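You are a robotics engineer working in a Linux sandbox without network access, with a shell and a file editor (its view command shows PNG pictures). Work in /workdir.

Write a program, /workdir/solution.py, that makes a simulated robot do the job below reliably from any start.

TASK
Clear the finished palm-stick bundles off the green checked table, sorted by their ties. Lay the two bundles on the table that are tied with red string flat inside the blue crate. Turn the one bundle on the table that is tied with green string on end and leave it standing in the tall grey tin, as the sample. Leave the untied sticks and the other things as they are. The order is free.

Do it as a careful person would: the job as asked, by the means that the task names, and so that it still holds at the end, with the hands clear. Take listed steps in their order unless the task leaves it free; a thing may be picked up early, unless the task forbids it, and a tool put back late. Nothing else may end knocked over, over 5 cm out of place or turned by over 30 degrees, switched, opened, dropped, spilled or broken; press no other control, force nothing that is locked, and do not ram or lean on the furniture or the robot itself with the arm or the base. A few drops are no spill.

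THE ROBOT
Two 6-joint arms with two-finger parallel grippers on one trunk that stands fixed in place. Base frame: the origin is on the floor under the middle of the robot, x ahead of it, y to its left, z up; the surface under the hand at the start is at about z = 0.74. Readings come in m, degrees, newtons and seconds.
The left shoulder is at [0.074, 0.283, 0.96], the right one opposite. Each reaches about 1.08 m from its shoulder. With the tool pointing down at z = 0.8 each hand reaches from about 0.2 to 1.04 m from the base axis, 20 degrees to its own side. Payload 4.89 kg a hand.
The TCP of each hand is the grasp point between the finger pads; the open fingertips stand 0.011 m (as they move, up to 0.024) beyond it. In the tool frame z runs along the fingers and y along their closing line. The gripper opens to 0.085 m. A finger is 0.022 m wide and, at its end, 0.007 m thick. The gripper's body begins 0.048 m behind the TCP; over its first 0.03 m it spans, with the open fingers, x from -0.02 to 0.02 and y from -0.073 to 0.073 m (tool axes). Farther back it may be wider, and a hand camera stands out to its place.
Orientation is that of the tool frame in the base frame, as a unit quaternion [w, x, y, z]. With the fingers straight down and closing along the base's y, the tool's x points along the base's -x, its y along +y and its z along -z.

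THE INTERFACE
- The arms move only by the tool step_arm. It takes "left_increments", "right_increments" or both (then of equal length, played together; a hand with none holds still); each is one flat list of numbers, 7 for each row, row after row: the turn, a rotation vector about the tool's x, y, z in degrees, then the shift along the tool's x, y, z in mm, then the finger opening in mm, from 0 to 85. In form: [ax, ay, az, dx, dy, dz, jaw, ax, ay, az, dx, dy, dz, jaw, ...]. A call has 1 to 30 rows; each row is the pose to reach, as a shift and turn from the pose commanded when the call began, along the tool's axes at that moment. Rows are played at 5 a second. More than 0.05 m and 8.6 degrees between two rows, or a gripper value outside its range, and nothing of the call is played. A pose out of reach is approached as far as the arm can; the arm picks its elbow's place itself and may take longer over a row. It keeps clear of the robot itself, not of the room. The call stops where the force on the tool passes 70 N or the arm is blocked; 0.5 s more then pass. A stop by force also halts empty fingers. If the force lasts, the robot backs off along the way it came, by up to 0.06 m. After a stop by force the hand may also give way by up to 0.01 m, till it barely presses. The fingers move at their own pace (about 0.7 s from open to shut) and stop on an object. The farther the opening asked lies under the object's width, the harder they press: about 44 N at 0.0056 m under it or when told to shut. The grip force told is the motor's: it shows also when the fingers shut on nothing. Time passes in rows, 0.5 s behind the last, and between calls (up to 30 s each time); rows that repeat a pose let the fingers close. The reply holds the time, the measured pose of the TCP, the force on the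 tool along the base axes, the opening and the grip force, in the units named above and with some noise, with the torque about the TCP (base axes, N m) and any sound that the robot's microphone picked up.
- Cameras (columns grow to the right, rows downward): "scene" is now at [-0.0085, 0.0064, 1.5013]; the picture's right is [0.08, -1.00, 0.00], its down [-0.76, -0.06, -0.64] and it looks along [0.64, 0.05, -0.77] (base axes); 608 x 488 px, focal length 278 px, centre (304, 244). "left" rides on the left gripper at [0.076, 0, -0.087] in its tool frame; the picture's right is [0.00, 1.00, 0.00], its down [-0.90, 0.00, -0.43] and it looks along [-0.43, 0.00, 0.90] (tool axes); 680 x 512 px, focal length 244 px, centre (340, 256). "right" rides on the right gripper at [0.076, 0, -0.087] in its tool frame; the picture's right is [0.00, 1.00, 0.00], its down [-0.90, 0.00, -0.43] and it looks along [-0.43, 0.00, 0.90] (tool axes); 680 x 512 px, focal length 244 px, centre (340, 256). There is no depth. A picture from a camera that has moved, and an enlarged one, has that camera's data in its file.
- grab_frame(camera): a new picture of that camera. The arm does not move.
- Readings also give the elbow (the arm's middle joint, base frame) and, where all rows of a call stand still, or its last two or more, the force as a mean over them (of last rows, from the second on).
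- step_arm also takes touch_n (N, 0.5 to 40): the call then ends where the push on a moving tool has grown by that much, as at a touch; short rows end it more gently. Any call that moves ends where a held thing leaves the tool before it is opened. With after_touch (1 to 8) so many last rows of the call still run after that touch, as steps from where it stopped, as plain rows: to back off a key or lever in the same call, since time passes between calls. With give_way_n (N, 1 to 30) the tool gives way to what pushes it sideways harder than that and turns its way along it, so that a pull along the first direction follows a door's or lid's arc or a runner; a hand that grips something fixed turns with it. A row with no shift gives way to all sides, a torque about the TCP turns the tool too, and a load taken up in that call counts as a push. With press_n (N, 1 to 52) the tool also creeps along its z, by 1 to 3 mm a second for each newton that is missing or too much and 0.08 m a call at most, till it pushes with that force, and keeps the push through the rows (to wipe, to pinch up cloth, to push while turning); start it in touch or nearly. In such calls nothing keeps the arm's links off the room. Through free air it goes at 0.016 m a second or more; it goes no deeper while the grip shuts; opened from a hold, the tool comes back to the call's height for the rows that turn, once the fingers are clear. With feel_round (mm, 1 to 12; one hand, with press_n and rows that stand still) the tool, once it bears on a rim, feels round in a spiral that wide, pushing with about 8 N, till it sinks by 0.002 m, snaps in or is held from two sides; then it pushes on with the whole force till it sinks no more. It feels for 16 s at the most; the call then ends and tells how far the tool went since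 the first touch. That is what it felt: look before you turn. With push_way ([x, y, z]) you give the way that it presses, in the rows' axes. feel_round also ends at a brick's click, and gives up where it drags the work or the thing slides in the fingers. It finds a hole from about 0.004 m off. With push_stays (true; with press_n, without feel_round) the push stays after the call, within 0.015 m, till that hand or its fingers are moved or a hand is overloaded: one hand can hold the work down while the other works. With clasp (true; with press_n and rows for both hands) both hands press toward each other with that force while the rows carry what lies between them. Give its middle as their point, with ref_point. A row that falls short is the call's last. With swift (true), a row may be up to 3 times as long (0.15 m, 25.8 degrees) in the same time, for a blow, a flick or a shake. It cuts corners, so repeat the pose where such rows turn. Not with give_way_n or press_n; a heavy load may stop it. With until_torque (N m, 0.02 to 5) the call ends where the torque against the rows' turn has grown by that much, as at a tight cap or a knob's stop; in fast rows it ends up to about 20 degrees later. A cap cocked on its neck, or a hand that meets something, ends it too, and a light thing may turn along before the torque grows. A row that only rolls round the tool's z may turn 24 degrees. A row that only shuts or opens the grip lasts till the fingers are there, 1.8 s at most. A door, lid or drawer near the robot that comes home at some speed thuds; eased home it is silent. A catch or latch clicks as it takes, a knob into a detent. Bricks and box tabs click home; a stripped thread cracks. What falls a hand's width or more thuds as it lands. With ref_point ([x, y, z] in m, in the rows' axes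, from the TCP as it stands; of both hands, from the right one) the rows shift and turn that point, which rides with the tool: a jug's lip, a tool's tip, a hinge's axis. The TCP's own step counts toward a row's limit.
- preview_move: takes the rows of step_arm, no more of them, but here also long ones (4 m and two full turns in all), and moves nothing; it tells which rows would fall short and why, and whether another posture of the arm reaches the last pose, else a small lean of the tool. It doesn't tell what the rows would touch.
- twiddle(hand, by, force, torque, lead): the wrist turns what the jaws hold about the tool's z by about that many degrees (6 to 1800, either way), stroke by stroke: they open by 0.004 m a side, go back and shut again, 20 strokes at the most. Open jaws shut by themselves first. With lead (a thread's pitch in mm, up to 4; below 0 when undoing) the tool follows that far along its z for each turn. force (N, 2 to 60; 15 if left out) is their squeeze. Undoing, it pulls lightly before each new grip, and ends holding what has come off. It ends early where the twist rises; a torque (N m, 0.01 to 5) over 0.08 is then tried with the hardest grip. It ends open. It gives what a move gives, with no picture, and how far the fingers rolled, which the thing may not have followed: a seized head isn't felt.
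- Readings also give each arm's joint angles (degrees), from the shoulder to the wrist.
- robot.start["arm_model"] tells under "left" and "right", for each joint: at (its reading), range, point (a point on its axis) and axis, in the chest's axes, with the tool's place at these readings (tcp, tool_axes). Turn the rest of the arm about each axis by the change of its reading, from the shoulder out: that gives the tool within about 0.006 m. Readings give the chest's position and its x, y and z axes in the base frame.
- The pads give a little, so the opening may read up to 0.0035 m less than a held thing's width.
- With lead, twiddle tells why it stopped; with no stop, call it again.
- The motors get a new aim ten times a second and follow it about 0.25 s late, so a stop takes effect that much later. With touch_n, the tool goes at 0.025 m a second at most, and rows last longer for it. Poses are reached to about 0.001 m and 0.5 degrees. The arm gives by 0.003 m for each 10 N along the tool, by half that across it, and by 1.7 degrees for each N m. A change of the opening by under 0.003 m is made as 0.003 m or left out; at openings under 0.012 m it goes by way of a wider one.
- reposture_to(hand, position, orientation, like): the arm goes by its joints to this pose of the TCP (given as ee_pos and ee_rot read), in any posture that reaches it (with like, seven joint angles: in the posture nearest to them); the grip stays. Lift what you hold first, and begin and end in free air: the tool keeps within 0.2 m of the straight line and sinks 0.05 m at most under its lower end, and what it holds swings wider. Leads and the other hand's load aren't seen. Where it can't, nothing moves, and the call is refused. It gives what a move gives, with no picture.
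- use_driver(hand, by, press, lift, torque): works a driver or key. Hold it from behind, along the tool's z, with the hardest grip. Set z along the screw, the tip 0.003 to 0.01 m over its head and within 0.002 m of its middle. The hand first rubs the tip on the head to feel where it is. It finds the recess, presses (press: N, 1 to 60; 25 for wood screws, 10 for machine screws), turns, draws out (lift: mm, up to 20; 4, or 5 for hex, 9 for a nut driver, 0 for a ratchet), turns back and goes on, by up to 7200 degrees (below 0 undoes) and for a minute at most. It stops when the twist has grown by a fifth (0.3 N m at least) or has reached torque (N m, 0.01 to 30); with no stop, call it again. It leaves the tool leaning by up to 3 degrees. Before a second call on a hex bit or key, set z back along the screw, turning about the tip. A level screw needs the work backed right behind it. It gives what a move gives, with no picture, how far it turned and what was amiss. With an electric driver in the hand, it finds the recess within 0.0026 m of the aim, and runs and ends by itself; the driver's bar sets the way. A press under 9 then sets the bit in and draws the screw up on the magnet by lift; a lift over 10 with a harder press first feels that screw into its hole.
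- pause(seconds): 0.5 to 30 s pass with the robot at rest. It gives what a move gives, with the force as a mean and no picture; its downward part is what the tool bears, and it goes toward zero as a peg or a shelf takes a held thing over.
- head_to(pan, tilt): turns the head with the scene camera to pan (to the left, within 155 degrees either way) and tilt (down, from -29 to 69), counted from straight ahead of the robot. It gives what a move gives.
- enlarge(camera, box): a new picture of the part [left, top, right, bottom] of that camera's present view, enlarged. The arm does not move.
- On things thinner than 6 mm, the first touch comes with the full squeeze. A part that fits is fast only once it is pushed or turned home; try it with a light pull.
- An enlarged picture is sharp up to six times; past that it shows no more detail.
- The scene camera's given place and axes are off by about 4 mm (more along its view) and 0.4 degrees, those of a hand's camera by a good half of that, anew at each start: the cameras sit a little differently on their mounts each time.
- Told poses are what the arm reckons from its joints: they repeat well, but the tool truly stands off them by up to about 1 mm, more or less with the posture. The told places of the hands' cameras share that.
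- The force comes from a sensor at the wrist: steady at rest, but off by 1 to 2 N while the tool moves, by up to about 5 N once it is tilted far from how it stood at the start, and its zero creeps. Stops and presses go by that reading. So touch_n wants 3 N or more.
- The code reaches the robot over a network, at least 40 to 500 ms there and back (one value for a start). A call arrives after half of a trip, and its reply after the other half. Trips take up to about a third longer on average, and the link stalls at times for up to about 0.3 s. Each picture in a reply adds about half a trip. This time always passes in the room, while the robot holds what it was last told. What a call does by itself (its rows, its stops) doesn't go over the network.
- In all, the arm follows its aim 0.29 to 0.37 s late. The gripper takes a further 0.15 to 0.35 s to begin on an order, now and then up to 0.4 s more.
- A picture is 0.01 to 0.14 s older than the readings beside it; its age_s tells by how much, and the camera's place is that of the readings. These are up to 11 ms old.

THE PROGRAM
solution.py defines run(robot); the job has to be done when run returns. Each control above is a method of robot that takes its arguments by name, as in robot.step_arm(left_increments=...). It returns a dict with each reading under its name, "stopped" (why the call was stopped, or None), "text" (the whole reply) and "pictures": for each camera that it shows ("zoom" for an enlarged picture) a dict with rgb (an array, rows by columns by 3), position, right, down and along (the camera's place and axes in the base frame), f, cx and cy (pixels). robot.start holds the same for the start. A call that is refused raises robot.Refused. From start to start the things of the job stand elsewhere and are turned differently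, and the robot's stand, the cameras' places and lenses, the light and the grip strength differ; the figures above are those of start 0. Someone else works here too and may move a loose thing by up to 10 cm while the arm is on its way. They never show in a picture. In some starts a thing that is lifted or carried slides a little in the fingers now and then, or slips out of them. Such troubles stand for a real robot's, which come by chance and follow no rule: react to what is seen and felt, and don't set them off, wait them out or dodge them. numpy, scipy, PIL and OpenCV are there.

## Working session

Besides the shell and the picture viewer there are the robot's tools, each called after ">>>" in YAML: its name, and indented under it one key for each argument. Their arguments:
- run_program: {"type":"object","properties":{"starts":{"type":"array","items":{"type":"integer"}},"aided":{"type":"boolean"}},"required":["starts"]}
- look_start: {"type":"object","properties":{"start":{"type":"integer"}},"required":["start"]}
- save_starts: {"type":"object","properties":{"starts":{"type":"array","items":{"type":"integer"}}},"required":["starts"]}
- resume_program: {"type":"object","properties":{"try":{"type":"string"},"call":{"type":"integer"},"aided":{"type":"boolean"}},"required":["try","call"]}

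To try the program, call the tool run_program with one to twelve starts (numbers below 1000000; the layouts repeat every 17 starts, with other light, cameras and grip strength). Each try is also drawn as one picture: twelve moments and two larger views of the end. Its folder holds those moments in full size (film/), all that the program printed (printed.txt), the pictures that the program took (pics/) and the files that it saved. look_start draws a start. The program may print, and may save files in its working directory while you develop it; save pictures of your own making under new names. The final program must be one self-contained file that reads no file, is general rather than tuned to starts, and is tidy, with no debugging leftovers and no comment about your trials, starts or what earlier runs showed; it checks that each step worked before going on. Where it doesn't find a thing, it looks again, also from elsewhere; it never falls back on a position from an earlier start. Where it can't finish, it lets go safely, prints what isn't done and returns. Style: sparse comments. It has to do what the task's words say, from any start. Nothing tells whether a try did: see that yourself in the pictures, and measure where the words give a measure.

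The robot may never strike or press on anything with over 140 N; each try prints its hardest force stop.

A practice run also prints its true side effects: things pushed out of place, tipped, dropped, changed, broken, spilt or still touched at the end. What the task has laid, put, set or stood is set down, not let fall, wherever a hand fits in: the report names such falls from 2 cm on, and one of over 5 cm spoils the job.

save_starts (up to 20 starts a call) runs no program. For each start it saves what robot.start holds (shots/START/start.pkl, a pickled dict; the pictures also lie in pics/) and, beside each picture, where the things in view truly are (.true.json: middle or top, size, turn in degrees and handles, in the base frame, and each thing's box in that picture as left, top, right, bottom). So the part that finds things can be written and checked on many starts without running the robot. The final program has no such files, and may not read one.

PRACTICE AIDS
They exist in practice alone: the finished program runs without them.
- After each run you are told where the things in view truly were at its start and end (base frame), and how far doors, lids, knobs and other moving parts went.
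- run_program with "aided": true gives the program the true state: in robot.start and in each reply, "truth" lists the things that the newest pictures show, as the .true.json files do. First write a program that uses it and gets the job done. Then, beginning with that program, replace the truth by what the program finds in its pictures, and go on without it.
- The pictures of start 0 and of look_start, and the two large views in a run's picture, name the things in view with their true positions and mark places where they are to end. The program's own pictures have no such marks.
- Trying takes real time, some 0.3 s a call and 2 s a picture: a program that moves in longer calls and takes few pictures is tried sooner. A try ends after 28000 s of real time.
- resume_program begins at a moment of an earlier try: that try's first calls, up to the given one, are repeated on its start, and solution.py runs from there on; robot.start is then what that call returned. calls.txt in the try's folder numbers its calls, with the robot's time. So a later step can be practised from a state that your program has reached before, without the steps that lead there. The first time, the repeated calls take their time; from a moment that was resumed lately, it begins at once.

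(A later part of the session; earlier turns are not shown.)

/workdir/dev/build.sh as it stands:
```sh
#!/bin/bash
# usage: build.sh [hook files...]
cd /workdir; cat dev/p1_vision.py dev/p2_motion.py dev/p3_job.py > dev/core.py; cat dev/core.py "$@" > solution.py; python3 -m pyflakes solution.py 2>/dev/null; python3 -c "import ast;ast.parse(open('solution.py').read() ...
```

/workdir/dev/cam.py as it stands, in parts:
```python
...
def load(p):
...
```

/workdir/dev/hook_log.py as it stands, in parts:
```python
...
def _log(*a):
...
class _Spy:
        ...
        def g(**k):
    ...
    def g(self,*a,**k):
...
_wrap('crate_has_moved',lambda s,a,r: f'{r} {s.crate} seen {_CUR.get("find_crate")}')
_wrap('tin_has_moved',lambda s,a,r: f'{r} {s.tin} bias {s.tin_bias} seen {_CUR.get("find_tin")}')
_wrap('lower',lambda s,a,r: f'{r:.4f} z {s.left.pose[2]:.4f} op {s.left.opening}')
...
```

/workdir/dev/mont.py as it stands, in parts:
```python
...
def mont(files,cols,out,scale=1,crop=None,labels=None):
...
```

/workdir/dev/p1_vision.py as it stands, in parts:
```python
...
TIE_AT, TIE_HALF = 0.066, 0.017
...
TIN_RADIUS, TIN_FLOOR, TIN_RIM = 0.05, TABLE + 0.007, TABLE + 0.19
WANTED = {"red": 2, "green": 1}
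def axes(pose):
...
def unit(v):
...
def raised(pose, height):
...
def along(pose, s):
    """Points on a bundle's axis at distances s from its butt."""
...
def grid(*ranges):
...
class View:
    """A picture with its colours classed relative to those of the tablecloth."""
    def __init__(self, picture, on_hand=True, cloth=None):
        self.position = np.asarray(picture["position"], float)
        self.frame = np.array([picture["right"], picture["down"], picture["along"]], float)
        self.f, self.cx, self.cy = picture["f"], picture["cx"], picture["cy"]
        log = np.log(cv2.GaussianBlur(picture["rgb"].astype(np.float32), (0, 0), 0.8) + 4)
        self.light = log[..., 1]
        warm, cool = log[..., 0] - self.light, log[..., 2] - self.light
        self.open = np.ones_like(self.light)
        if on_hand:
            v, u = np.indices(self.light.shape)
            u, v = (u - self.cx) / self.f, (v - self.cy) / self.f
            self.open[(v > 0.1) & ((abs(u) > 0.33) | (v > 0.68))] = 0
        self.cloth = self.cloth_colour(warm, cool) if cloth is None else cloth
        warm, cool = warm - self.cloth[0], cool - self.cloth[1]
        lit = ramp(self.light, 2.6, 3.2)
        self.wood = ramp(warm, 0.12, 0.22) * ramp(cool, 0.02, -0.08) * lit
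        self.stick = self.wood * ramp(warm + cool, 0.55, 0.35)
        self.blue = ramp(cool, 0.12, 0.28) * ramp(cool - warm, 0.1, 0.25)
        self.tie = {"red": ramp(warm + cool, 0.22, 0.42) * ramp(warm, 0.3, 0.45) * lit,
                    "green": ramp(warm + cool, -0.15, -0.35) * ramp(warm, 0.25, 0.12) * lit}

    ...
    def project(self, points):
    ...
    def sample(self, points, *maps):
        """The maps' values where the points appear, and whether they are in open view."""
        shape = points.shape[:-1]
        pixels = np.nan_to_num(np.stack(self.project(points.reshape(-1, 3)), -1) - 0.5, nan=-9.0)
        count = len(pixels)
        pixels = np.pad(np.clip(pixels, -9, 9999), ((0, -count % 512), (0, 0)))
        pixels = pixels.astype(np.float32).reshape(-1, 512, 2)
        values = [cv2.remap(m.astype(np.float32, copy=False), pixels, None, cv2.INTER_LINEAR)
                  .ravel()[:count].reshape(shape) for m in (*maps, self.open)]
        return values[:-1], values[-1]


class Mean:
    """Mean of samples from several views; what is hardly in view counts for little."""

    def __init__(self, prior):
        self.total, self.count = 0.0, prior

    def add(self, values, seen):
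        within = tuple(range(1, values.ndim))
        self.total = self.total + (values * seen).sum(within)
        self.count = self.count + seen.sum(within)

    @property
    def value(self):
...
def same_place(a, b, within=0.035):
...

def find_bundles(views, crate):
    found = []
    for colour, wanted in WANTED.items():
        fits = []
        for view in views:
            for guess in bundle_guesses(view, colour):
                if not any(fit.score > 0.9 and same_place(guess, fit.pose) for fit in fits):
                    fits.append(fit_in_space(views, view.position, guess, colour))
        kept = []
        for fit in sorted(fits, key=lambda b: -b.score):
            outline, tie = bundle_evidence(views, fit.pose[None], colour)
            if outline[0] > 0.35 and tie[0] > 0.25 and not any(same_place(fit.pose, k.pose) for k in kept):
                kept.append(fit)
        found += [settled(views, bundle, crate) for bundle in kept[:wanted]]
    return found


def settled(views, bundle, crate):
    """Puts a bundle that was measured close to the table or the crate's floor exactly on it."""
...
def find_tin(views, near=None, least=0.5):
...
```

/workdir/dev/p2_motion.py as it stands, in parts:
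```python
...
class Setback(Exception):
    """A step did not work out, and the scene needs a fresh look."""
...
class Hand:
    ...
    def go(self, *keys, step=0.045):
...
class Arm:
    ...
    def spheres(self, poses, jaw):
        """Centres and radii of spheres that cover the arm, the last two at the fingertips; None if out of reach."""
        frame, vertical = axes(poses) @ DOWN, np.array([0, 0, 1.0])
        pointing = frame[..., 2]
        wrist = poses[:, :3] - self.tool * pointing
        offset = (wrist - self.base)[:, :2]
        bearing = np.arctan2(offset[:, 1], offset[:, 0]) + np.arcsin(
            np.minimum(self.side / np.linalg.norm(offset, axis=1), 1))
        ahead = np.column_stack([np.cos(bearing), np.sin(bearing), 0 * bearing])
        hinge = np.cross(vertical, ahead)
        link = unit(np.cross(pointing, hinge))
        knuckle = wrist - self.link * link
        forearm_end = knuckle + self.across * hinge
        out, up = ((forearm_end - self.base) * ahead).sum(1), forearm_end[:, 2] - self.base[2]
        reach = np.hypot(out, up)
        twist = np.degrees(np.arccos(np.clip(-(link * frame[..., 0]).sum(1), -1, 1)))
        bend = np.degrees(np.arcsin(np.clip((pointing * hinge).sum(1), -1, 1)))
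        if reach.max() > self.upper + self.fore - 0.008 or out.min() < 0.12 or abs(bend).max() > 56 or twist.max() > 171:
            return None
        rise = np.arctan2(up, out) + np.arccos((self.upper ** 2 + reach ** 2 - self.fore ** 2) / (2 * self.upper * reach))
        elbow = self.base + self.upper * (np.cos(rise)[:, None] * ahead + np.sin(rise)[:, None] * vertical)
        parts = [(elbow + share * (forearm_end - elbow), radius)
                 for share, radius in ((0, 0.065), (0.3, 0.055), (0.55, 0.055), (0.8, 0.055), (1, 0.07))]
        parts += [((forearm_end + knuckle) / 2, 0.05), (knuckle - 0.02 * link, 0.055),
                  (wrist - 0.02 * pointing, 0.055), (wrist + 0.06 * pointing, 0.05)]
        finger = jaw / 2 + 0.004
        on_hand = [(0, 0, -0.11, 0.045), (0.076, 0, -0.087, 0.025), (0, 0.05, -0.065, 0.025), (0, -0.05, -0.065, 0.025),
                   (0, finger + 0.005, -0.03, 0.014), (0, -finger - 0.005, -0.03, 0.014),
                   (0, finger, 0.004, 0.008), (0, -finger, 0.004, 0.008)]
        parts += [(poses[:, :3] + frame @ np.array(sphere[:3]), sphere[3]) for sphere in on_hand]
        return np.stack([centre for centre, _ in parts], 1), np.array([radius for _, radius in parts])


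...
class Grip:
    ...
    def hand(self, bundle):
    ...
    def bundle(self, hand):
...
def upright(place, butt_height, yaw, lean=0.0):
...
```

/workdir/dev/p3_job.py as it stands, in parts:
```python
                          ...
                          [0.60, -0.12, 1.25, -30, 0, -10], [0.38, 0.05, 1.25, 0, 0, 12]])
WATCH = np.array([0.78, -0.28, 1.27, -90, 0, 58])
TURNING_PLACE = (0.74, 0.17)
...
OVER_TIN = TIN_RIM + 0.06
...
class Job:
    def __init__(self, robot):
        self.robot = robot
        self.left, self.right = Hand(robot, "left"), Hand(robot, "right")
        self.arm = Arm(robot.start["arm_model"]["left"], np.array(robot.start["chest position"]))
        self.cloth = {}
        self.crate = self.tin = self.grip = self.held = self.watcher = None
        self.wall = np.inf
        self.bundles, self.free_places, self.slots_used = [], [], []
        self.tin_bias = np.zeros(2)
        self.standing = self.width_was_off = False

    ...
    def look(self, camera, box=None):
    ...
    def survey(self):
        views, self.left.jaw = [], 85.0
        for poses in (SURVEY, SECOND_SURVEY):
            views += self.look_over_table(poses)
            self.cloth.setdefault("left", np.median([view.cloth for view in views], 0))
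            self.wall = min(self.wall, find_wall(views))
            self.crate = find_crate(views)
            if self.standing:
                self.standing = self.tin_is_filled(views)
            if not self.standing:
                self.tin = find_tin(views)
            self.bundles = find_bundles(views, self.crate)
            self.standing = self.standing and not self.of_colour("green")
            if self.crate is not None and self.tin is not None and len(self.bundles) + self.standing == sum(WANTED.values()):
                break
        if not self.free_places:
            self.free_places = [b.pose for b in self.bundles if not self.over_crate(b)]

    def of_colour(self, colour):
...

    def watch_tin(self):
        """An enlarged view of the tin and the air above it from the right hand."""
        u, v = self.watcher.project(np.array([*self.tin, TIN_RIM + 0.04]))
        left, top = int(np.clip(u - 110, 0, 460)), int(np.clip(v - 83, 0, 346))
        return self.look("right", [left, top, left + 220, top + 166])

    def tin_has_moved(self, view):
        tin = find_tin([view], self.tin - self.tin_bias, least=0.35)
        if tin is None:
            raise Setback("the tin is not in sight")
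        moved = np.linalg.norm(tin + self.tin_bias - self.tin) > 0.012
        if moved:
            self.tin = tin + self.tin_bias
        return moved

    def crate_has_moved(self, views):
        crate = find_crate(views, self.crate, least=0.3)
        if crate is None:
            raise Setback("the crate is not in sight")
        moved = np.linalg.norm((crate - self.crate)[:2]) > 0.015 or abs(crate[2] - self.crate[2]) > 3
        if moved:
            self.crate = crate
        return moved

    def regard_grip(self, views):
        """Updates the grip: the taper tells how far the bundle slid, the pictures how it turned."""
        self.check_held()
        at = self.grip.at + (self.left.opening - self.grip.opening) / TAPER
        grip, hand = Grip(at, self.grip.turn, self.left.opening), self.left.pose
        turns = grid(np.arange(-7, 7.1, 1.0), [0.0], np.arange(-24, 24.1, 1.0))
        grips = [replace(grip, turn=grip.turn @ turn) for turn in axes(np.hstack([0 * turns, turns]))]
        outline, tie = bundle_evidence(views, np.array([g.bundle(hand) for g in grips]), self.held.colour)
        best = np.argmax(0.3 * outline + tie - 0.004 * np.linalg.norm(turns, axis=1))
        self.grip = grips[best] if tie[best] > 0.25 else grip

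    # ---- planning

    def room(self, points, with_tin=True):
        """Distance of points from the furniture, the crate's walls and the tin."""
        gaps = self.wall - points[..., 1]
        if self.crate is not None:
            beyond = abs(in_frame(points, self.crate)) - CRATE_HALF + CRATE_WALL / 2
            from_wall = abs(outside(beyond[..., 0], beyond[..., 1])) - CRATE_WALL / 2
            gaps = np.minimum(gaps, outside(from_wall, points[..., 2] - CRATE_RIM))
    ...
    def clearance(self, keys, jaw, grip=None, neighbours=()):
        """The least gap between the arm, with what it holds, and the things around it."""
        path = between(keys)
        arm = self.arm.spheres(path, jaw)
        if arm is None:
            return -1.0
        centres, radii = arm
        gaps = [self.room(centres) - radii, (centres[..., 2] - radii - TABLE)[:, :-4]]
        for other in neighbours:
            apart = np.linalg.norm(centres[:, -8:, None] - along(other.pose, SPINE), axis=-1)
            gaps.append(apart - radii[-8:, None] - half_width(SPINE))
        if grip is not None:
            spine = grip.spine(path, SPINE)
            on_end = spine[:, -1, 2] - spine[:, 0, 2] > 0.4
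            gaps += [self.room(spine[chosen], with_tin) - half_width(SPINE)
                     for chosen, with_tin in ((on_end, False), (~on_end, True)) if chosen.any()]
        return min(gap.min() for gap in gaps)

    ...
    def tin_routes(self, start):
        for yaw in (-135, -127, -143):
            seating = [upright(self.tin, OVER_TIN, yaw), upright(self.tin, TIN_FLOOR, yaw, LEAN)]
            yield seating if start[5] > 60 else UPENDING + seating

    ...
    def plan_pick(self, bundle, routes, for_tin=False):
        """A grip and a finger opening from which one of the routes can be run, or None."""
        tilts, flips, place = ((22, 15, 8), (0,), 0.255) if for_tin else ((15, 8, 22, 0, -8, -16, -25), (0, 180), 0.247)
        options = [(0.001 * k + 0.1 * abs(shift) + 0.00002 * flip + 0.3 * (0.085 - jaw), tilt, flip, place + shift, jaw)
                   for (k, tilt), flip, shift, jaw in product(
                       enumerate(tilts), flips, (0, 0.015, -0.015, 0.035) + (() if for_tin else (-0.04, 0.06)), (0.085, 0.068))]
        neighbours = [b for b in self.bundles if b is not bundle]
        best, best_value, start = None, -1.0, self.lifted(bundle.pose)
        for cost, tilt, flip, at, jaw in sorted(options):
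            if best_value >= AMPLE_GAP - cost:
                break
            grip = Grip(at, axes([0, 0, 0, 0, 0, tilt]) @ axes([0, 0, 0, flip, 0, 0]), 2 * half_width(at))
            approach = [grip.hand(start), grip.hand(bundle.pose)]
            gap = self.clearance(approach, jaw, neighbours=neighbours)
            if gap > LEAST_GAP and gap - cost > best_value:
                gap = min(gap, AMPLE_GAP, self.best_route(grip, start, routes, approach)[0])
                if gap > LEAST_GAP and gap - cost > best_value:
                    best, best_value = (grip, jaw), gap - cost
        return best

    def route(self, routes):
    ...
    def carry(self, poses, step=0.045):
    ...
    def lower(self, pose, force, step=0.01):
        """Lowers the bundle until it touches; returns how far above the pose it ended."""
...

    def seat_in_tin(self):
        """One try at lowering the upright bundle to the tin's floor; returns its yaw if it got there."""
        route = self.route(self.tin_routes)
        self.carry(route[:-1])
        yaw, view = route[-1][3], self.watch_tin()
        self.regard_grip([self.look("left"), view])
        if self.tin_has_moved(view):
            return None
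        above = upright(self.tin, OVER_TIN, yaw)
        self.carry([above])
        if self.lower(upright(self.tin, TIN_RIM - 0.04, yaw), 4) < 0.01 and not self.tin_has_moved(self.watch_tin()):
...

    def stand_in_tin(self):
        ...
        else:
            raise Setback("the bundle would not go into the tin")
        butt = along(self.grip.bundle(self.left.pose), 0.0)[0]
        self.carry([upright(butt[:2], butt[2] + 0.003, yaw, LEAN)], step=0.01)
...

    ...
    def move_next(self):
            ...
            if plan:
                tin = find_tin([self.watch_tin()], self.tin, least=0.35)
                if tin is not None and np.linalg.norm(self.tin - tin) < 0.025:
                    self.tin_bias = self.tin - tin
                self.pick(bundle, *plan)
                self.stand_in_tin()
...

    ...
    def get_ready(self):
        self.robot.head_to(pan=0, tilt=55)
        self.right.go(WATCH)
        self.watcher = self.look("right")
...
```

View /tmp/m.png

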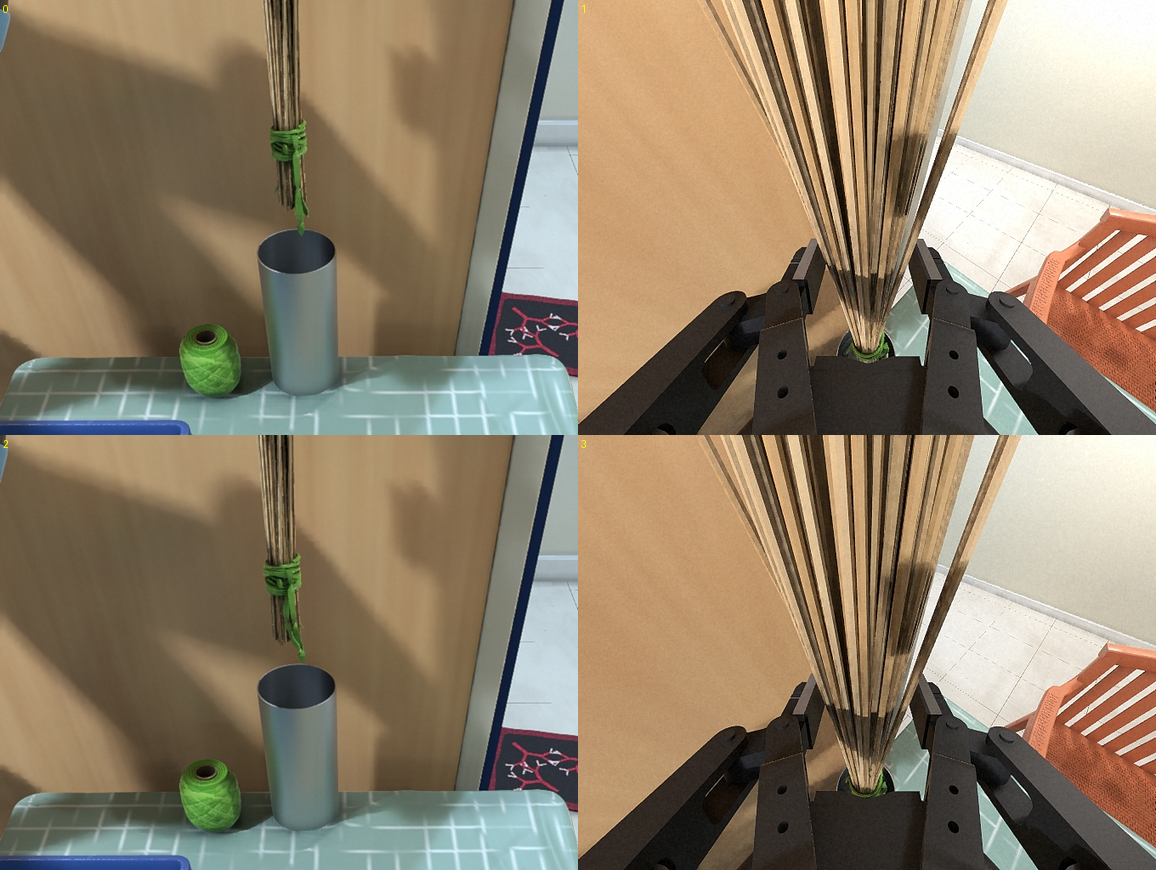

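```bash
cd /workdir && python3 - <<'E'
s=open('dev/p1_vision.py').read()
s=s.replace('''        return values[:-1], values[-1]

''','''        return values[:-1], values[-1]

    def tie_misses(self, points, colour):
        """How far right and down of the nearest tie the points appear, in m; None if there is none."""
        scale = self.f / np.linalg.norm(points.mean(0) - self.position)
        spots = np.argwhere(self.tie[colour] * self.open > 0.5)[:, ::-1] / scale
        centre = expected = np.array(self.project(points.mean(0))) / scale
        for _ in range(15):
            weight = np.exp(-0.5 * np.sum((spots - centre) ** 2, 1) / 0.015 ** 2)
            centre = (weight @ spots + 1e-6 * centre) / (weight.sum() + 1e-6)
        if not (weight.sum() / scale ** 2 > 4e-5 and np.linalg.norm(centre - expected) < 0.07):
            return None
        return np.nan_to_num(np.column_stack(self.project(points)) / scale - centre, nan=1.0)

''',1)
s=s.replace('''def find_bundles(views, crate):
    found = []
    for colour, wanted in WANTED.items():
        fits = []
''','''def find_bundles(views, colours, crate, wall):
    found = []
    for colour in colours:
        fits = []
''')
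s=s.replace('''            if outline[0] > 0.35 and tie[0] > 0.25 and not any(same_place(fit.pose, k.pose) for k in kept):
                kept.append(fit)
        found += [settled(views, bundle, crate) for bundle in kept[:wanted]]
''','''            plausible = outline[0] > 0.35 and tie[0] > 0.25 and fit.pose[1] < wall - 0.09
            if plausible and not any(same_place(fit.pose, k.pose) for k in kept):
                kept.append(fit)
        found += [settled(views, bundle, crate) for bundle in kept[:WANTED[colour]]]
''')
open('dev/p1_vision.py','w').write(s)

s=open('dev/p2_motion.py').read()
s=s.replace('''        """Centres and radii of spheres that cover the arm, the last two at the fingertips; None if out of reach."""''','''        """Centres and radii of spheres that cover the arm, the last two at the fingertips; and which poses are easy."""''')
old=s[s.index("        if reach.max() >"):s.index("        elbow = ")]
new='''        easy = (reach < self.upper + self.fore - 0.008) & (out > 0.12) & (abs(bend) < 56) & (twist < 171)
        rise = np.arctan2(up, out) + np.arccos(
            np.clip((self.upper ** 2 + reach ** 2 - self.fore ** 2) / (2 * self.upper * reach), -1, 1))
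'''
s=s.replace(old,new)
s=s.replace("np.array([radius for _, radius in parts])\n","np.array([radius for _, radius in parts]), easy\n")
open('dev/p2_motion.py','w').write(s)

s=open('dev/p3_job.py').read()
s=s.replace('''        arm = self.arm.spheres(path, jaw)
        if arm is None:
            return -1.0
        centres, radii = arm
''','''        centres, radii, easy = self.arm.spheres(path, jaw)
        if not easy[easy.argmax():].all():
            return -1.0
''')
s=s.replace("approach = [grip.hand(start), grip.hand(bundle.pose)]\n            gap = self.clearance(approach, jaw,","approach = [grip.hand(start), grip.hand(bundle.pose)]\n            gap = self.clearance([*approach, approach[0]], jaw,")
s=s.replace('''            self.bundles = find_bundles(views, self.crate)
            self.standing = self.standing and not self.of_colour("green")
''','''            self.bundles = find_bundles(views, ["red"] if self.standing else WANTED, self.crate, self.wall)
''')
old=s[s.index("    def watch_tin"):s.index("    def crate_has_moved")]
new='''    def watch_tin(self):
        """An enlarged view from the right hand of the tin and the air above it, and where it shows the tin."""
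        for pose in [None, *WATCH]:
            if pose is not None:
                self.right.go(pose)
                self.watcher = self.look("right")
            u, v = self.watcher.project(np.array([*self.tin, TIN_RIM + 0.04]))
            left, top = int(np.clip(u - 110, 0, 460)), int(np.clip(v - 83, 0, 346))
            view = self.look("right", [left, top, left + 220, top + 166])
            view.position[:2] += self.watch_bias
            tin = find_tin([view], self.tin, least=0.35)
            if tin is not None:
                return view, tin
        raise Setback("the tin is not in sight")

    def tin_has_moved(self, tin):
        moved = np.linalg.norm(tin - self.tin) > 0.012
        if moved:
            self.tin = tin
        return moved

    def match_cameras(self):
        """Makes the right camera agree with the survey on where the tin is."""
        _, tin = self.watch_tin()
        if np.linalg.norm(self.tin - tin + self.watch_bias) < 0.025:
            self.watch_bias += self.tin - tin

'''
s=s.replace(old,new)
s=s.replace("self.tin_bias = np.zeros(2)","self.watch_bias = np.zeros(2)")
s=s.replace("WATCH = np.array([0.78, -0.28, 1.27, -90, 0, 58])","WATCH = np.array([[0.64, -0.30, 1.25, -90, 0, 58], [0.86, -0.26, 1.22, -90, 0, 58], [0.78, -0.28, 1.27, -90, 0, 58]])")
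s=s.replace("self.right.go(WATCH)","self.right.go(WATCH[-1])")
old=s[s.index("        turns = grid(np.arange(-7"):s.index("    # ---- planning")]
new='''        turns = grid(np.arange(-6, 6.1, 0.5), [0.0], np.arange(-20, 20.1, 0.5))
        grips = [replace(grip, turn=grip.turn @ turn) for turn in axes(np.hstack([0 * turns, turns]))]
        poses = np.array([g.bundle(hand) for g in grips])
        ties, butts = along(poses, TIE_AT)[:, 0], axes(poses)[..., 0]
        cost = np.sum((turns / [3, 1, 5]) ** 2, 1)
        for view in views:
            facing = unit(np.cross(np.cross(butts, view.position - ties), butts))
            misses = view.tie_misses(ties + 0.01 * facing, self.held.colour)
            if misses is not None:
                cost += np.sum((misses / [0.004, 0.01]) ** 2, 1)
        self.grip = grips[cost.argmin()]

'''
s=s.replace(old,new)
s=s.replace("for yaw in (-135, -127, -143):","for yaw in (-135, -127, -143, -151):")
old=s[s.index("    def seat_in_tin"):s.index("        butt = along(self.grip.bundle")]
new='''    def seat_in_tin(self, offset):
        """One try at lowering the upright bundle to the tin's floor; returns its yaw if it got there."""
        self.carry(self.route(self.tin_routes)[:-1])
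        view, tin = self.watch_tin()
        self.regard_grip([self.look("left"), view])
        if self.tin_has_moved(tin):
            return None
        yaw = self.route(self.tin_routes)[-1][3]
        above = upright(self.tin + offset, OVER_TIN, yaw)
        self.carry([above])
        if self.lower(raised(above, TIN_RIM - 0.04 - OVER_TIN), 4) < 0.01 and not self.tin_has_moved(self.watch_tin()[1]):
            self.lower(raised(above, TIN_FLOOR + 0.03 - OVER_TIN), 6)
            if self.lower(raised(above, TIN_FLOOR - 0.025 - OVER_TIN), 4, 0.004) < 0.06:
                return yaw
        self.carry([above])
        return None

    def stand_in_tin(self):
        for offset in ((0, 0), (0, 0), (0, 0.018), (0, -0.018), (0, 0)):
            yaw = self.seat_in_tin(offset)
            if yaw is not None:
                break
        else:
            raise Setback("the bundle would not go into the tin")
'''
s=s.replace(old,new)
s=s.replace('''                tin = find_tin([self.watch_tin()], self.tin, least=0.35)
                if tin is not None and np.linalg.norm(self.tin - tin) < 0.025:
                    self.tin_bias = self.tin - tin
''','''                self.match_cameras()
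''')
open('dev/p3_job.py','w').write(s)

s=open('dev/hook_log.py').read()
s=s.replace("bias {s.tin_bias}","bias {s.watch_bias}")
s+='''
_tm=View.tie_misses
def _tm2(s,points,colour):
    r=_tm(s,points,colour); _log('     tie miss',None if r is None else r[len(r)//2]); return r
View.tie_misses=_tm2
'''
open('dev/hook_log.py','w').write(s)
E
grep -n "find_bundles" dev/v1.py; dev/build.sh dev/hook_log.py; python3 dev/plan_test.py | cut -c1-250 | head -5
```

```text
8:    cr=find_crate(V[:1]+[V0]); tin=find_tin(V); B=find_bundles(V,cr)
0 [0.18, 0.23, 0.2, 0.13, 0.11, 0.16, 0.26, 0.13] | at 0.247 [ 0. 15.] jaw 0.085 gap 0.065 0.020 n2 yaw -90 0.0s | at 0.247 [ 0. 15.] jaw 0.085 gap 0.048 0.020 n2 yaw -90 0.0s | at 0.255 [ 0. 22.] jaw 0.085 gap 0.055 0.049 n4 yaw -135 0.0s wd 0.067 -
1  | at 0.247 [ 0. 15.] jaw 0.085 gap 0.034 0.020 n2 yaw -90 0.0s | at 0.247 [ 0. -8.] jaw 0.085 gap 0.021 0.020 n2 yaw -90 0.0s | at 0.255 [ 0. 22.] jaw 0.085 gap 0.055 0.044 n4 yaw -135 0.0s wd 0.067 -0.004 [0.13, 0.18, 0.15, 0.08]
2  | at 0.247 [ 0. 15.] jaw 0.085 gap 0.065 0.020 n2 yaw -90 0.0s | at 0.247 [ 0. 15.] jaw 0.085 gap 0.041 0.020 n2 yaw -90 0.0s | at 0.255 [ 0. 22.] jaw 0.085 gap 0.055 0.029 n4 yaw -135 0.0s wd 0.064 -0.003 [0.13, 0.18, 0.15, 0.08]
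3  | at 0.247 [ 0. 15.] jaw 0.085 gap 0.065 0.020 n2 yaw -90 0.0s | at 0.247 [ 0. 15.] jaw 0.085 gap 0.041 0.020 n2 yaw -90 0.0s | at 0.255 [ 0. 22.] jaw 0.085 gap 0.055 0.031 n4 yaw -135 0.0s wd 0.066 -0.002 [0.13, 0.18, 0.15, 0.08]
4  | at 0.247 [ 0. 15.] jaw 0.085 gap 0.045 0.020 n2 yaw -90 0.0s | at 0.247 [ 0. -8.] jaw 0.085 gap 0.024 0.020 n2 yaw -90 0.0s | at 0.255 [ 0. 22.] jaw 0.085 gap 0.055 0.031 n4 yaw -135 0.0s wd 0.066 -0.003 [0.13, 0.18, 0.15, 0.08]
```

```bash
cd /workdir && sed -i 's/self.position = np.asarray(picture\["position"\], float)/self.position = np.array(picture["position"], float)/' dev/p1_vision.py && dev/build.sh dev/hook_log.py
```

```text
(no output)
```

>>> run_program:
  starts: [101,102,103,104,105,106,107,108]
  aided: true

```text
start 101: the program ran to its end; ended at 355 s after 173 calls; force stops 0; side effects: none; picture: runs/012_start101/film.png
truly, at the start (base frame, m): red-tied stick bundle middle [0.806, 0.18, 0.758], turned 90.0 degrees; crate top [0.38, -0.04, 0.752], turned 90.0 degrees; red-tied stick bundle middle [0.806, 0.31, 0.758], turned 90.0 degrees; tied stick bundle middle [0.824, 0.025, 0.759], turned 99.0 degrees; tall stick tin middle [0.71, 0.443, 0.835], turned -73.0 degrees
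truly, at the end (base frame, m): red-tied stick bundle middle [0.323, -0.036, 0.77], turned -2.0 degrees; crate top [0.38, -0.04, 0.752], turned 90.0 degrees; red-tied stick bundle middle [0.432, -0.037, 0.77], turned -179.0 degrees; tied stick bundle middle [0.707, 0.396, 0.983], turned 10.0 degrees; tall stick tin middle [0.709, 0.443, 0.835], turned -75.0 degrees; raffia tail middle [0.689, 0.479, 0.841]; raffia tail middle [0.727, 0.448, 0.775]; green raffia roll middle [0.535, 0.455, 0.78], turned 90.0 degrees; raffia tail middle [0.72, 0.468, 0.778]
Setback: the bundle is no longer where it was seen
Setback: the left hand fell short of its aim
Setback: the left hand fell short of its aim
Setback: the left hand fell short of its aim
Setback: the left hand fell short of its aim
Setback: the left hand fell short of its aim
Setback: the left hand fell short of its aim
Setback: the left hand fell short of its aim
Setback: the left hand fell short of its aim
Setback: the left hand fell short of its aim
Setback: the left hand fell short of its aim
Setback: the left hand fell short of its aim
Setback: the left hand fell short of its aim
Done: red ties in the crate, green tie in the tin.

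start 102: the program ran to its end; ended at 200 s after 93 calls; force stops 0; side effects: none; picture: runs/012_start102/film.png
truly, at the start (base frame, m): red-tied stick bundle middle [0.856, 0.23, 0.758], turned 90.0 degrees; crate top [0.43, 0.01, 0.752], turned 90.0 degrees; red-tied stick bundle middle [0.856, 0.36, 0.758], turned 90.0 degrees; tied stick bundle middle [0.874, 0.075, 0.759], turned 99.0 degrees; tall stick tin middle [0.937, 0.486, 0.835], turned -107.0 degrees; bundle crate middle [0.43, 0.01, 0.8], turned 90.0 degrees; green raffia roll middle [0.585, 0.505, 0.78], turned 90.0 degrees
truly, at the end (base frame, m): red-tied stick bundle middle [0.377, 0.009, 0.77], turned 180.0 degrees; crate top [0.43, 0.01, 0.752], turned 90.0 degrees; red-tied stick bundle middle [0.487, 0.0, 0.77], turned 0.0 degrees; tied stick bundle middle [0.949, 0.471, 0.987], turned -45.0 degrees; tall stick tin middle [0.937, 0.486, 0.835], turned -107.0 degrees
Done: red ties in the crate, green tie in the tin.

start 103: the program ran to its end; ended at 217 s after 94 calls; force stops 0; side effects: none; picture: runs/012_start103/film.png
truly, at the start (base frame, m): red-tied stick bundle middle [0.906, 0.18, 0.758], turned 90.0 degrees; crate top [0.48, -0.04, 0.752], turned 90.0 degrees; red-tied stick bundle middle [0.906, 0.31, 0.758], turned 90.0 degrees; tied stick bundle middle [0.924, 0.026, 0.759], turned 99.0 degrees; tall stick tin middle [0.816, 0.451, 0.835], turned -23.0 degrees; green raffia roll middle [0.635, 0.455, 0.78], turned 90.0 degrees; bundle crate middle [0.48, -0.04, 0.8], turned 90.0 degrees
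truly, at the end (base frame, m): red-tied stick bundle middle [0.532, -0.04, 0.77], turned 0.0 degrees; crate top [0.48, -0.04, 0.752], turned 90.0 degrees; red-tied stick bundle middle [0.422, -0.037, 0.77], turned 0.0 degrees; tied stick bundle middle [0.826, 0.428, 0.985], turned -31.0 degrees; tall stick tin middle [0.816, 0.451, 0.835], turned -23.0 degrees
Done: red ties in the crate, green tie in the tin.

start 104: the program ran to its end; ended at 232 s after 116 calls; force stops 0; side effects: none; picture: runs/012_start104/film.png
truly, at the start (base frame, m): red-tied stick bundle middle [0.806, 0.18, 0.758], turned 90.0 degrees; crate top [0.38, -0.04, 0.752], turned 90.0 degrees; red-tied stick bundle middle [0.806, 0.31, 0.758], turned 90.0 degrees; tied stick bundle middle [0.824, 0.025, 0.759], turned 99.0 degrees; tall stick tin middle [0.798, 0.477, 0.836], turned 72.0 degrees; bundle crate middle [0.38, -0.04, 0.8], turned 90.0 degrees
truly, at the end (base frame, m): red-tied stick bundle middle [0.323, -0.038, 0.77], turned -1.0 degrees; crate top [0.38, -0.04, 0.752], turned 90.0 degrees; red-tied stick bundle middle [0.432, -0.032, 0.77], turned -179.0 degrees; tied stick bundle middle [0.785, 0.434, 0.99], turned -5.0 degrees; tall stick tin middle [0.798, 0.477, 0.836], turned 71.0 degrees
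Done: red ties in the crate, green tie in the tin.

start 105: the program ran to its end; ended at 215 s after 90 calls; force stops 0; side effects: none; picture: runs/012_start105/film.png
truly, at the start (base frame, m): red-tied stick bundle middle [0.856, 0.18, 0.758], turned 90.0 degrees; crate top [0.43, -0.04, 0.752], turned 90.0 degrees; red-tied stick bundle middle [0.856, 0.31, 0.758], turned 90.0 degrees; tied stick bundle middle [0.874, 0.025, 0.759], turned 99.0 degrees; tall stick tin middle [0.878, 0.475, 0.836], turned -102.0 degrees; green raffia roll middle [0.585, 0.455, 0.78], turned 90.0 degrees; bundle crate middle [0.43, -0.04, 0.8], turned 90.0 degrees
truly, at the end (base frame, m): red-tied stick bundle middle [0.375, -0.033, 0.77], turned 0.0 degrees; crate top [0.43, -0.04, 0.752], turned 90.0 degrees; red-tied stick bundle middle [0.485, -0.036, 0.77], turned 1.0 degrees; tied stick bundle middle [0.886, 0.433, 0.983], turned 5.0 degrees; tall stick tin middle [0.878, 0.475, 0.836], turned -101.0 degrees
Done: red ties in the crate, green tie in the tin.

start 106: the program ran to its end; ended at 207 s after 91 calls; force stops 0; side effects: none; picture: runs/012_start106/film.png
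truly, at the start (base frame, m): red-tied stick bundle middle [0.856, 0.18, 0.758], turned 90.0 degrees; crate top [0.43, -0.04, 0.752], turned 90.0 degrees; red-tied stick bundle middle [0.856, 0.31, 0.758], turned 90.0 degrees; tied stick bundle middle [0.874, 0.025, 0.759], turned 99.0 degrees; tall stick tin middle [0.718, 0.475, 0.836], turned 98.0 degrees; bundle crate middle [0.43, -0.04, 0.8], turned 90.0 degrees
truly, at the end (base frame, m): red-tied stick bundle middle [0.377, -0.031, 0.77], turned 0.0 degrees; crate top [0.43, -0.04, 0.752], turned 90.0 degrees; red-tied stick bundle middle [0.486, -0.029, 0.77], turned 1.0 degrees; tied stick bundle middle [0.711, 0.427, 0.982], turned 4.0 degrees; tall stick tin middle [0.718, 0.475, 0.836], turned 98.0 degrees
Done: red ties in the crate, green tie in the tin.

start 107: the program ran to its end; ended at 208 s after 94 calls; force stops 0; side effects: none; picture: runs/012_start107/film.png
truly, at the start (base frame, m): red-tied stick bundle middle [0.906, 0.18, 0.758], turned 90.0 degrees; crate top [0.468, 0.044, 0.752], turned -90.0 degrees; red-tied stick bundle middle [0.906, 0.31, 0.758], turned 90.0 degrees; tied stick bundle middle [0.924, 0.025, 0.759], turned 99.0 degrees; tall stick tin middle [0.788, 0.444, 0.835], turned -161.0 degrees; bundle crate middle [0.468, 0.044, 0.8], turned -90.0 degrees; green raffia roll middle [0.635, 0.455, 0.78], turned 90.0 degrees
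truly, at the end (base frame, m): red-tied stick bundle middle [0.522, 0.048, 0.77], turned -1.0 degrees; crate top [0.468, 0.044, 0.752], turned -91.0 degrees; red-tied stick bundle middle [0.412, 0.048, 0.77], turned 0.0 degrees; tied stick bundle middle [0.78, 0.4, 0.984], turned -6.0 degrees; tall stick tin middle [0.788, 0.444, 0.835], turned -161.0 degrees
Done: red ties in the crate, green tie in the tin.

start 108: the program ran to its end; ended at 203 s after 92 calls; force stops 0; side effects: none; picture: runs/012_start108/film.png
truly, at the start (base frame, m): red-tied stick bundle middle [0.856, 0.18, 0.758], turned 90.0 degrees; crate top [0.43, -0.04, 0.752], turned 90.0 degrees; red-tied stick bundle middle [0.784, 0.324, 0.758], turned 93.0 degrees; tied stick bundle middle [0.874, 0.025, 0.759], turned 99.0 degrees; tall stick tin middle [0.847, 0.478, 0.836], turned 8.0 degrees
truly, at the end (base frame, m): red-tied stick bundle middle [0.373, -0.046, 0.77], turned 0.0 degrees; crate top [0.43, -0.04, 0.752], turned 90.0 degrees; red-tied stick bundle middle [0.483, -0.033, 0.77], turned -180.0 degrees; tied stick bundle middle [0.862, 0.459, 0.992], turned -51.0 degrees; tall stick tin middle [0.848, 0.478, 0.836], turned 8.0 degrees
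Done: red ties in the crate, green tie in the tin.
```

```bash
cd /workdir; grep -v "lower\|crate_has" runs/012_start101/log.txt | cut -c1-260 | head -50; for i in 2 3 4 5 6 7 8; do echo == $i; grep -h -B2 "regard" runs/012_start10$i/log.txt | grep -v "pick" | cut -c1-200 | sed 's/\[[0-9]*s c.*regard_grip//' | grep -v '^--'; done
```

```text
[19s c11 p5 cpu6.6] survey crate [ 0.378 -0.039 -0.033] tin [0.708 0.447] wall 0.585 standing False red[0.805 0.311 0.758][0.1 0. ]1.34 red[0.808 0.182 0.758][-0.5  0. ]1.08 green[0.827 0.041 0.758][9. 0.]1.24
[19s c12 p5 cpu0.0] plan_pick red at 0.247 turn [ 0.  0. 15.] jaw 0.085
[40s c18 p6 cpu0.1] pick opening 0.0515 expected 0.0523
     tie miss None
[45s c21 p7 cpu0.2] regard_grip at 0.247 turn [ 0.  0. 15.] est [  0.324  -0.04    0.92  -89.839  -0.021   0.046] true [([0.324, -0.038, 0.92], -1.0, 0)]
[74s c35 p12 cpu5.7] survey crate [ 0.378 -0.039  0.059] tin [0.707 0.448] wall 0.585 standing False red[0.805 0.311 0.758][0.1 0. ]1.35 red[ 0.322 -0.031  0.782][-90.1  -2.6]1.13 green[0.827 0.041 0.758][9.1 0. ]1.25
[74s c37 p12 cpu0.0] plan_pick red at 0.247 turn [ 0.  0. 15.] jaw 0.085
[96s c43 p13 cpu0.1] pick opening 0.0526 expected 0.0523
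     tie miss [-0.008  0.024]
[98s c47 p14 cpu0.1] regard_grip at 0.247 turn [ 1.9  0.5 19.5] est [  0.324  -0.038   0.919 -88.119   0.349   4.695] true [([0.324, -0.045, 0.907], 0.0, 3)]
[126s c61 p19 cpu6.2] survey crate [ 0.378 -0.039  0.059] tin [0.708 0.447] wall 0.583 standing False red[0.805 0.311 0.758][0. 0.]1.35 red[ 0.32  -0.05   0.778][-93.8   5.2]1.11 green[0.827 0.041 0.758][9.1 0. ]1.25
[126s c62 p19 cpu0.0] plan_pick red at 0.247 turn [ 0.  0. 15.] jaw 0.085
   SETBACK the bundle is no longer where it was seen
[142s c66 p20 cpu0.0] recover 
[155s c74 p24 cpu6.3] survey crate [ 0.377 -0.039  0.008] tin [0.707 0.448] wall 0.583 standing False red[0.805 0.311 0.758][0. 0.]1.35 red[ 0.318 -0.048  0.77 ][-92.5   0. ]1.13 green[0.827 0.041 0.758][9.1 0. ]1.25
[155s c78 p24 cpu0.0] plan_pick red at 0.247 turn [ 0.  0. -8.] jaw 0.085
[177s c84 p25 cpu0.1] pick opening 0.0529 expected 0.0523
     tie miss None
[183s c88 p26 cpu0.2] regard_grip at 0.247 turn [ 0.  0. -8.] est [ 0.434 -0.04   0.92  90.087 -0.075  0.189] true [([0.434, -0.038, 0.92], -179.0, 0)]
[211s c102 p31 cpu7.0] survey crate [ 0.378 -0.039  0.094] tin [0.708 0.448] wall 0.583 standing False red[ 0.43  -0.035  0.77 ][90.3  0. ]1.28 red[ 0.32  -0.051  0.777][-93.5   5.2]1.13 green[0.827 0.041 0.758][9.2 0. ]1.24
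[211s c104 p31 cpu0.0] plan_pick red at 0.247 turn [ 0.  0. 15.] jaw 0.085
[235s c110 p32 cpu0.1] pick opening 0.0511 expected 0.0523
     tie miss None
[237s c115 p33 cpu0.2] regard_grip at 0.247 turn [ 0.  0. 15.] est [  0.323  -0.038   0.921 -90.171  -0.059   0.127] true [([0.323, -0.035, 0.913], -2.0, 5)]
[266s c129 p38 cpu7.0] survey crate [ 0.378 -0.039  0.045] tin [0.708 0.448] wall 0.583 standing False red[ 0.43  -0.035  0.77 ][90.3  0. ]1.27 red[ 0.32  -0.035  0.77 ][-92.   0.]1.11 green[0.828 0.041 0.758][9. 0.]1.24
[266s c130 p38 cpu0.0] plan_pick green at 0.255 turn [ 0.  0. 22.] jaw 0.085
[288s c137 p40 cpu0.1] pick opening 0.0526 expected 0.0533
     tie miss [-0.024 -0.002]
     tie miss [0.004 0.006]
[301s c142 p42 cpu0.2] regard_grip at 0.255 turn [ 4.2  1.7 18.4] est [   0.707    0.447    1.231 -134.859    4.492   86.607] true [([0.697, 0.458, 1.238], -45.0, 90)]
[301s c142 p42 cpu0.0] tin_has_moved False [0.708 0.448] bias [-0.002  0.007] seen (array([0.708, 0.448]), 0.86)
[309s c146 p43 cpu0.0] tin_has_moved False [0.708 0.448] bias [-0.002  0.007] seen (array([0.707, 0.449]), 0.77)
   SETBACK the left hand fell short of its aim
   SETBACK the left hand fell short of its aim
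   SETBACK the left hand fell short of its aim
   SETBACK the left hand fell short of its aim
   SETBACK the left hand fell short of its aim
   SETBACK the left hand fell short of its aim
   SETBACK the left hand fell short of its aim
   SETBACK the left hand fell short of its aim
   SETBACK the left hand fell short of its aim
   SETBACK the left hand fell short of its aim
   SETBACK the left hand fell short of its aim
   SETBACK the left hand fell short of its aim
UNDONE []
== 2
     tie miss None
 at 0.241 turn [ 0.  0. 15.] est [ 0.377 -0.003  0.92  89.722  0.364 -0.274] true [([0.377, 0.002, 0.918], 179.0, 1)]
     tie miss None
 at 0.247 turn [ 0.  0. 15.] est [  0.485   0.005   0.918 -90.07    0.091   0.459] true [([0.486, 0.001, 0.918], 0.0, 0)]
     tie miss [-0.021  0.013]
     tie miss [ 0.002 -0.006]
 at 0.245 turn [ 3.2  1.3 19.5] est [   0.934    0.478    1.241 -135.125    3.437   87.56 ] true [([0.927, 0.491, 1.243], -45.0, 89)]
== 3
     tie miss None
 at 0.247 turn [ 0.  0. 15.] est [  0.533  -0.041   0.922 -89.689  -0.123  -0.194] true [([0.533, -0.043, 0.921], 0.0, 0)]
     tie miss None
 at 0.235 turn [ 0.  0. -8.] est [  0.422  -0.027   0.919 -90.098   0.237   0.027] true [([0.422, -0.03, 0.914], 0.0, 2)]
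     tie miss [-0.019 -0.   ]
     tie miss [ 0.005 -0.004]
 at 0.255 turn [ 2.8  1.1 18.5] est [   0.813    0.453    1.233 -135.089    3.007   86.978] true [([0.802, 0.462, 1.235], -45.0, 90)]
== 4
     tie miss None
 at 0.247 turn [ 0.  0. 15.] est [  0.322  -0.035   0.919 -89.829   0.059  -0.034] true [([0.322, -0.038, 0.919], -1.0, 0)]
     tie miss None
 at 0.247 turn [ 0.  0. 15.] est [ 0.433 -0.037  0.921 90.171  0.059  0.127] true [([0.434, -0.033, 0.921], -179.0, 0)]
     tie miss [-0.024 -0.002]
     tie miss [ 0.006 -0.001]
 at 0.255 turn [ 3.7  1.5 17.5] est [   0.792    0.479    1.23  -134.647    4.135   85.616] true [([0.781, 0.49, 1.234], -44.0, 90)]
     tie miss [-0.004  0.018]
     tie miss [0.008 0.01 ]
 at 0.255 turn [ 3.7  1.5 17. ] est [   0.793    0.479    1.232 -127.075    0.007   89.851] true [([0.781, 0.489, 1.236], -37.0, 94)]
     tie miss [-0.002  0.021]
     tie miss [0.005 0.012]
 at 0.255 turn [ 3.2  1.4 18. ] est [   0.794    0.48     1.232 -126.991   -0.688   90.668] true [([0.782, 0.489, 1.236], -37.0, 95)]
     tie miss [-0.002  0.017]
     tie miss [0.006 0.011]
 at 0.255 turn [ 2.8  1.2 18.5] est [   0.793    0.48     1.232 -127.02    -0.519   90.657] true [([0.782, 0.489, 1.236], -37.0, 95)]
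== 5
     tie miss None
 at 0.236 turn [ 0.  0. 15.] est [  0.374  -0.026   0.919 -90.161   0.021  -0.114] true [([0.375, -0.022, 0.915], 0.0, 2)]
     tie miss None
 at 0.247 turn [ 0.  0. 15.] est [  0.485  -0.037   0.918 -89.99    0.08    0.287] true [([0.486, -0.037, 0.917], 1.0, 1)]
     tie miss [-0.019 -0.003]
     tie miss [-0.003 -0.003]
 at 0.243 turn [ 3.7  1.5 19.5] est [   0.881    0.478    1.243 -135.271    4.088   87.428] true [([0.872, 0.489, 1.245], -45.0, 89)]
== 6
     tie miss None
 at 0.239 turn [ 0.  0. 15.] est [  0.377  -0.031   0.921 -89.679  -0.043  -0.114] true [([0.377, -0.024, 0.917], 0.0, 5)]
     tie miss None
 at 0.247 turn [ 0.  0. -8.] est [  0.485  -0.036   0.918 -89.763   0.098   0.027] true [([0.485, -0.032, 0.918], 1.0, 1)]
     tie miss [-0.023 -0.003]
     tie miss [-0.003  0.011]
 at 0.249 turn [ 4.2  1.7 19.9] est [   0.721    0.482    1.237 -135.271    4.588   87.928] true [([0.712, 0.492, 1.247], -45.0, 89)]
== 7
     tie miss None
 at 0.247 turn [ 0.  0. 15.] est [  0.522   0.049   0.921 -90.353  -0.199  -0.035] true [([0.522, 0.049, 0.921], -1.0, 0)]
     tie miss None
 at 0.247 turn [ 0.  0. -8.] est [  0.411   0.049   0.92  -90.555  -0.201  -0.055] true [([0.411, 0.048, 0.919], 0.0, 0)]
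     tie miss [-0.025 -0.002]
     tie miss [0.002 0.004]
 at 0.255 turn [ 4.2  1.7 18.4] est [   0.786    0.447    1.231 -134.857    4.675   86.633] true [([0.775, 0.458, 1.236], -45.0, 90)]
== 8
     tie miss None
 at 0.247 turn [ 0.  0. 15.] est [  0.372  -0.041   0.921 -89.839  -0.022  -0.275] true [([0.372, -0.045, 0.92], -1.0, 0)]
     tie miss None
 at 0.237 turn [ 0.  0. 15.] est [ 0.484 -0.052  0.921 90.422  0.109  0.217] true [([0.484, -0.045, 0.918], -180.0, 0)]
     tie miss [-0.016  0.002]
     tie miss [ 0.006 -0.006]
 at 0.255 turn [ 2.3  0.9 19. ] est [   0.843    0.473    1.232 -135.261    2.892   87.25 ] true [([0.832, 0.484, 1.234], -45.0, 90)]
```

```bash
cd /workdir && ls runs/012_start107/pics | grep png | tr '\n' ' '; cat > /tmp/t.py <<'E'
import sys,glob,numpy as np; sys.path.insert(0,'/workdir/dev')
from core import *
from cam import load
from mont import mont
from PIL import Image
d='/workdir/runs/012_start107/pics/'
Z=sorted(glob.glob(d+'*zoom.png')); L=sorted(glob.glob(d+'*left.png'))
cl=np.median([View(load(z)).cloth for z in Z[:4]],0); print(cl,L)
ims=[]
for f,col in ((L[2],'red'),(L[-1],'green')):
    p=load(f); v=View(p,True,cl)
    crop=(200,0,480,210) if col=='red' else (270,350,410,455)
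    a=Image.fromarray(p['rgb']).crop(crop).resize((560,420)); m=np.dstack([v.tie[col],v.stick*.5,1-v.open])
    ims+=[a,Image.fromarray((m*255).astype('u1')).crop(crop).resize((560,420))]
mont(ims,2,'/tmp/m.png')
E
python3 /tmp/t.py
```

```text
000_left.png 000_right.png 000_scene.png 004_right.png 006_zoom.png 009_zoom.png 011_zoom.png 014_zoom.png 019_left.png 030_left.png 031_scene.png 041_zoom.png 043_zoom.png 045_zoom.png 048_zoom.png 054_left.png 064_left.png 065_scene.png 074_zoom.png 077_zoom.png 079_zoom.png 081_zoom.png 084_zoom.png 086_left.png 096_zoom.png 097_left.png 102_zoom.png 112_zoom.png 115_zoom.png 117_zoom.png 119_zoom.png [-0.1748155  -0.04168591] ['/workdir/runs/012_start107/pics/000_left.png', '/workdir/runs/012_start107/pics/019_left.png', '/workdir/runs/012_start107/pics/030_left.png', '/workdir/runs/012_start107/pics/054_left.png', '/workdir/runs/012_start107/pics/064_left.png', '/workdir/runs/012_start107/pics/086_left.png', '/workdir/runs/012_start107/pics/097_left.png']
```

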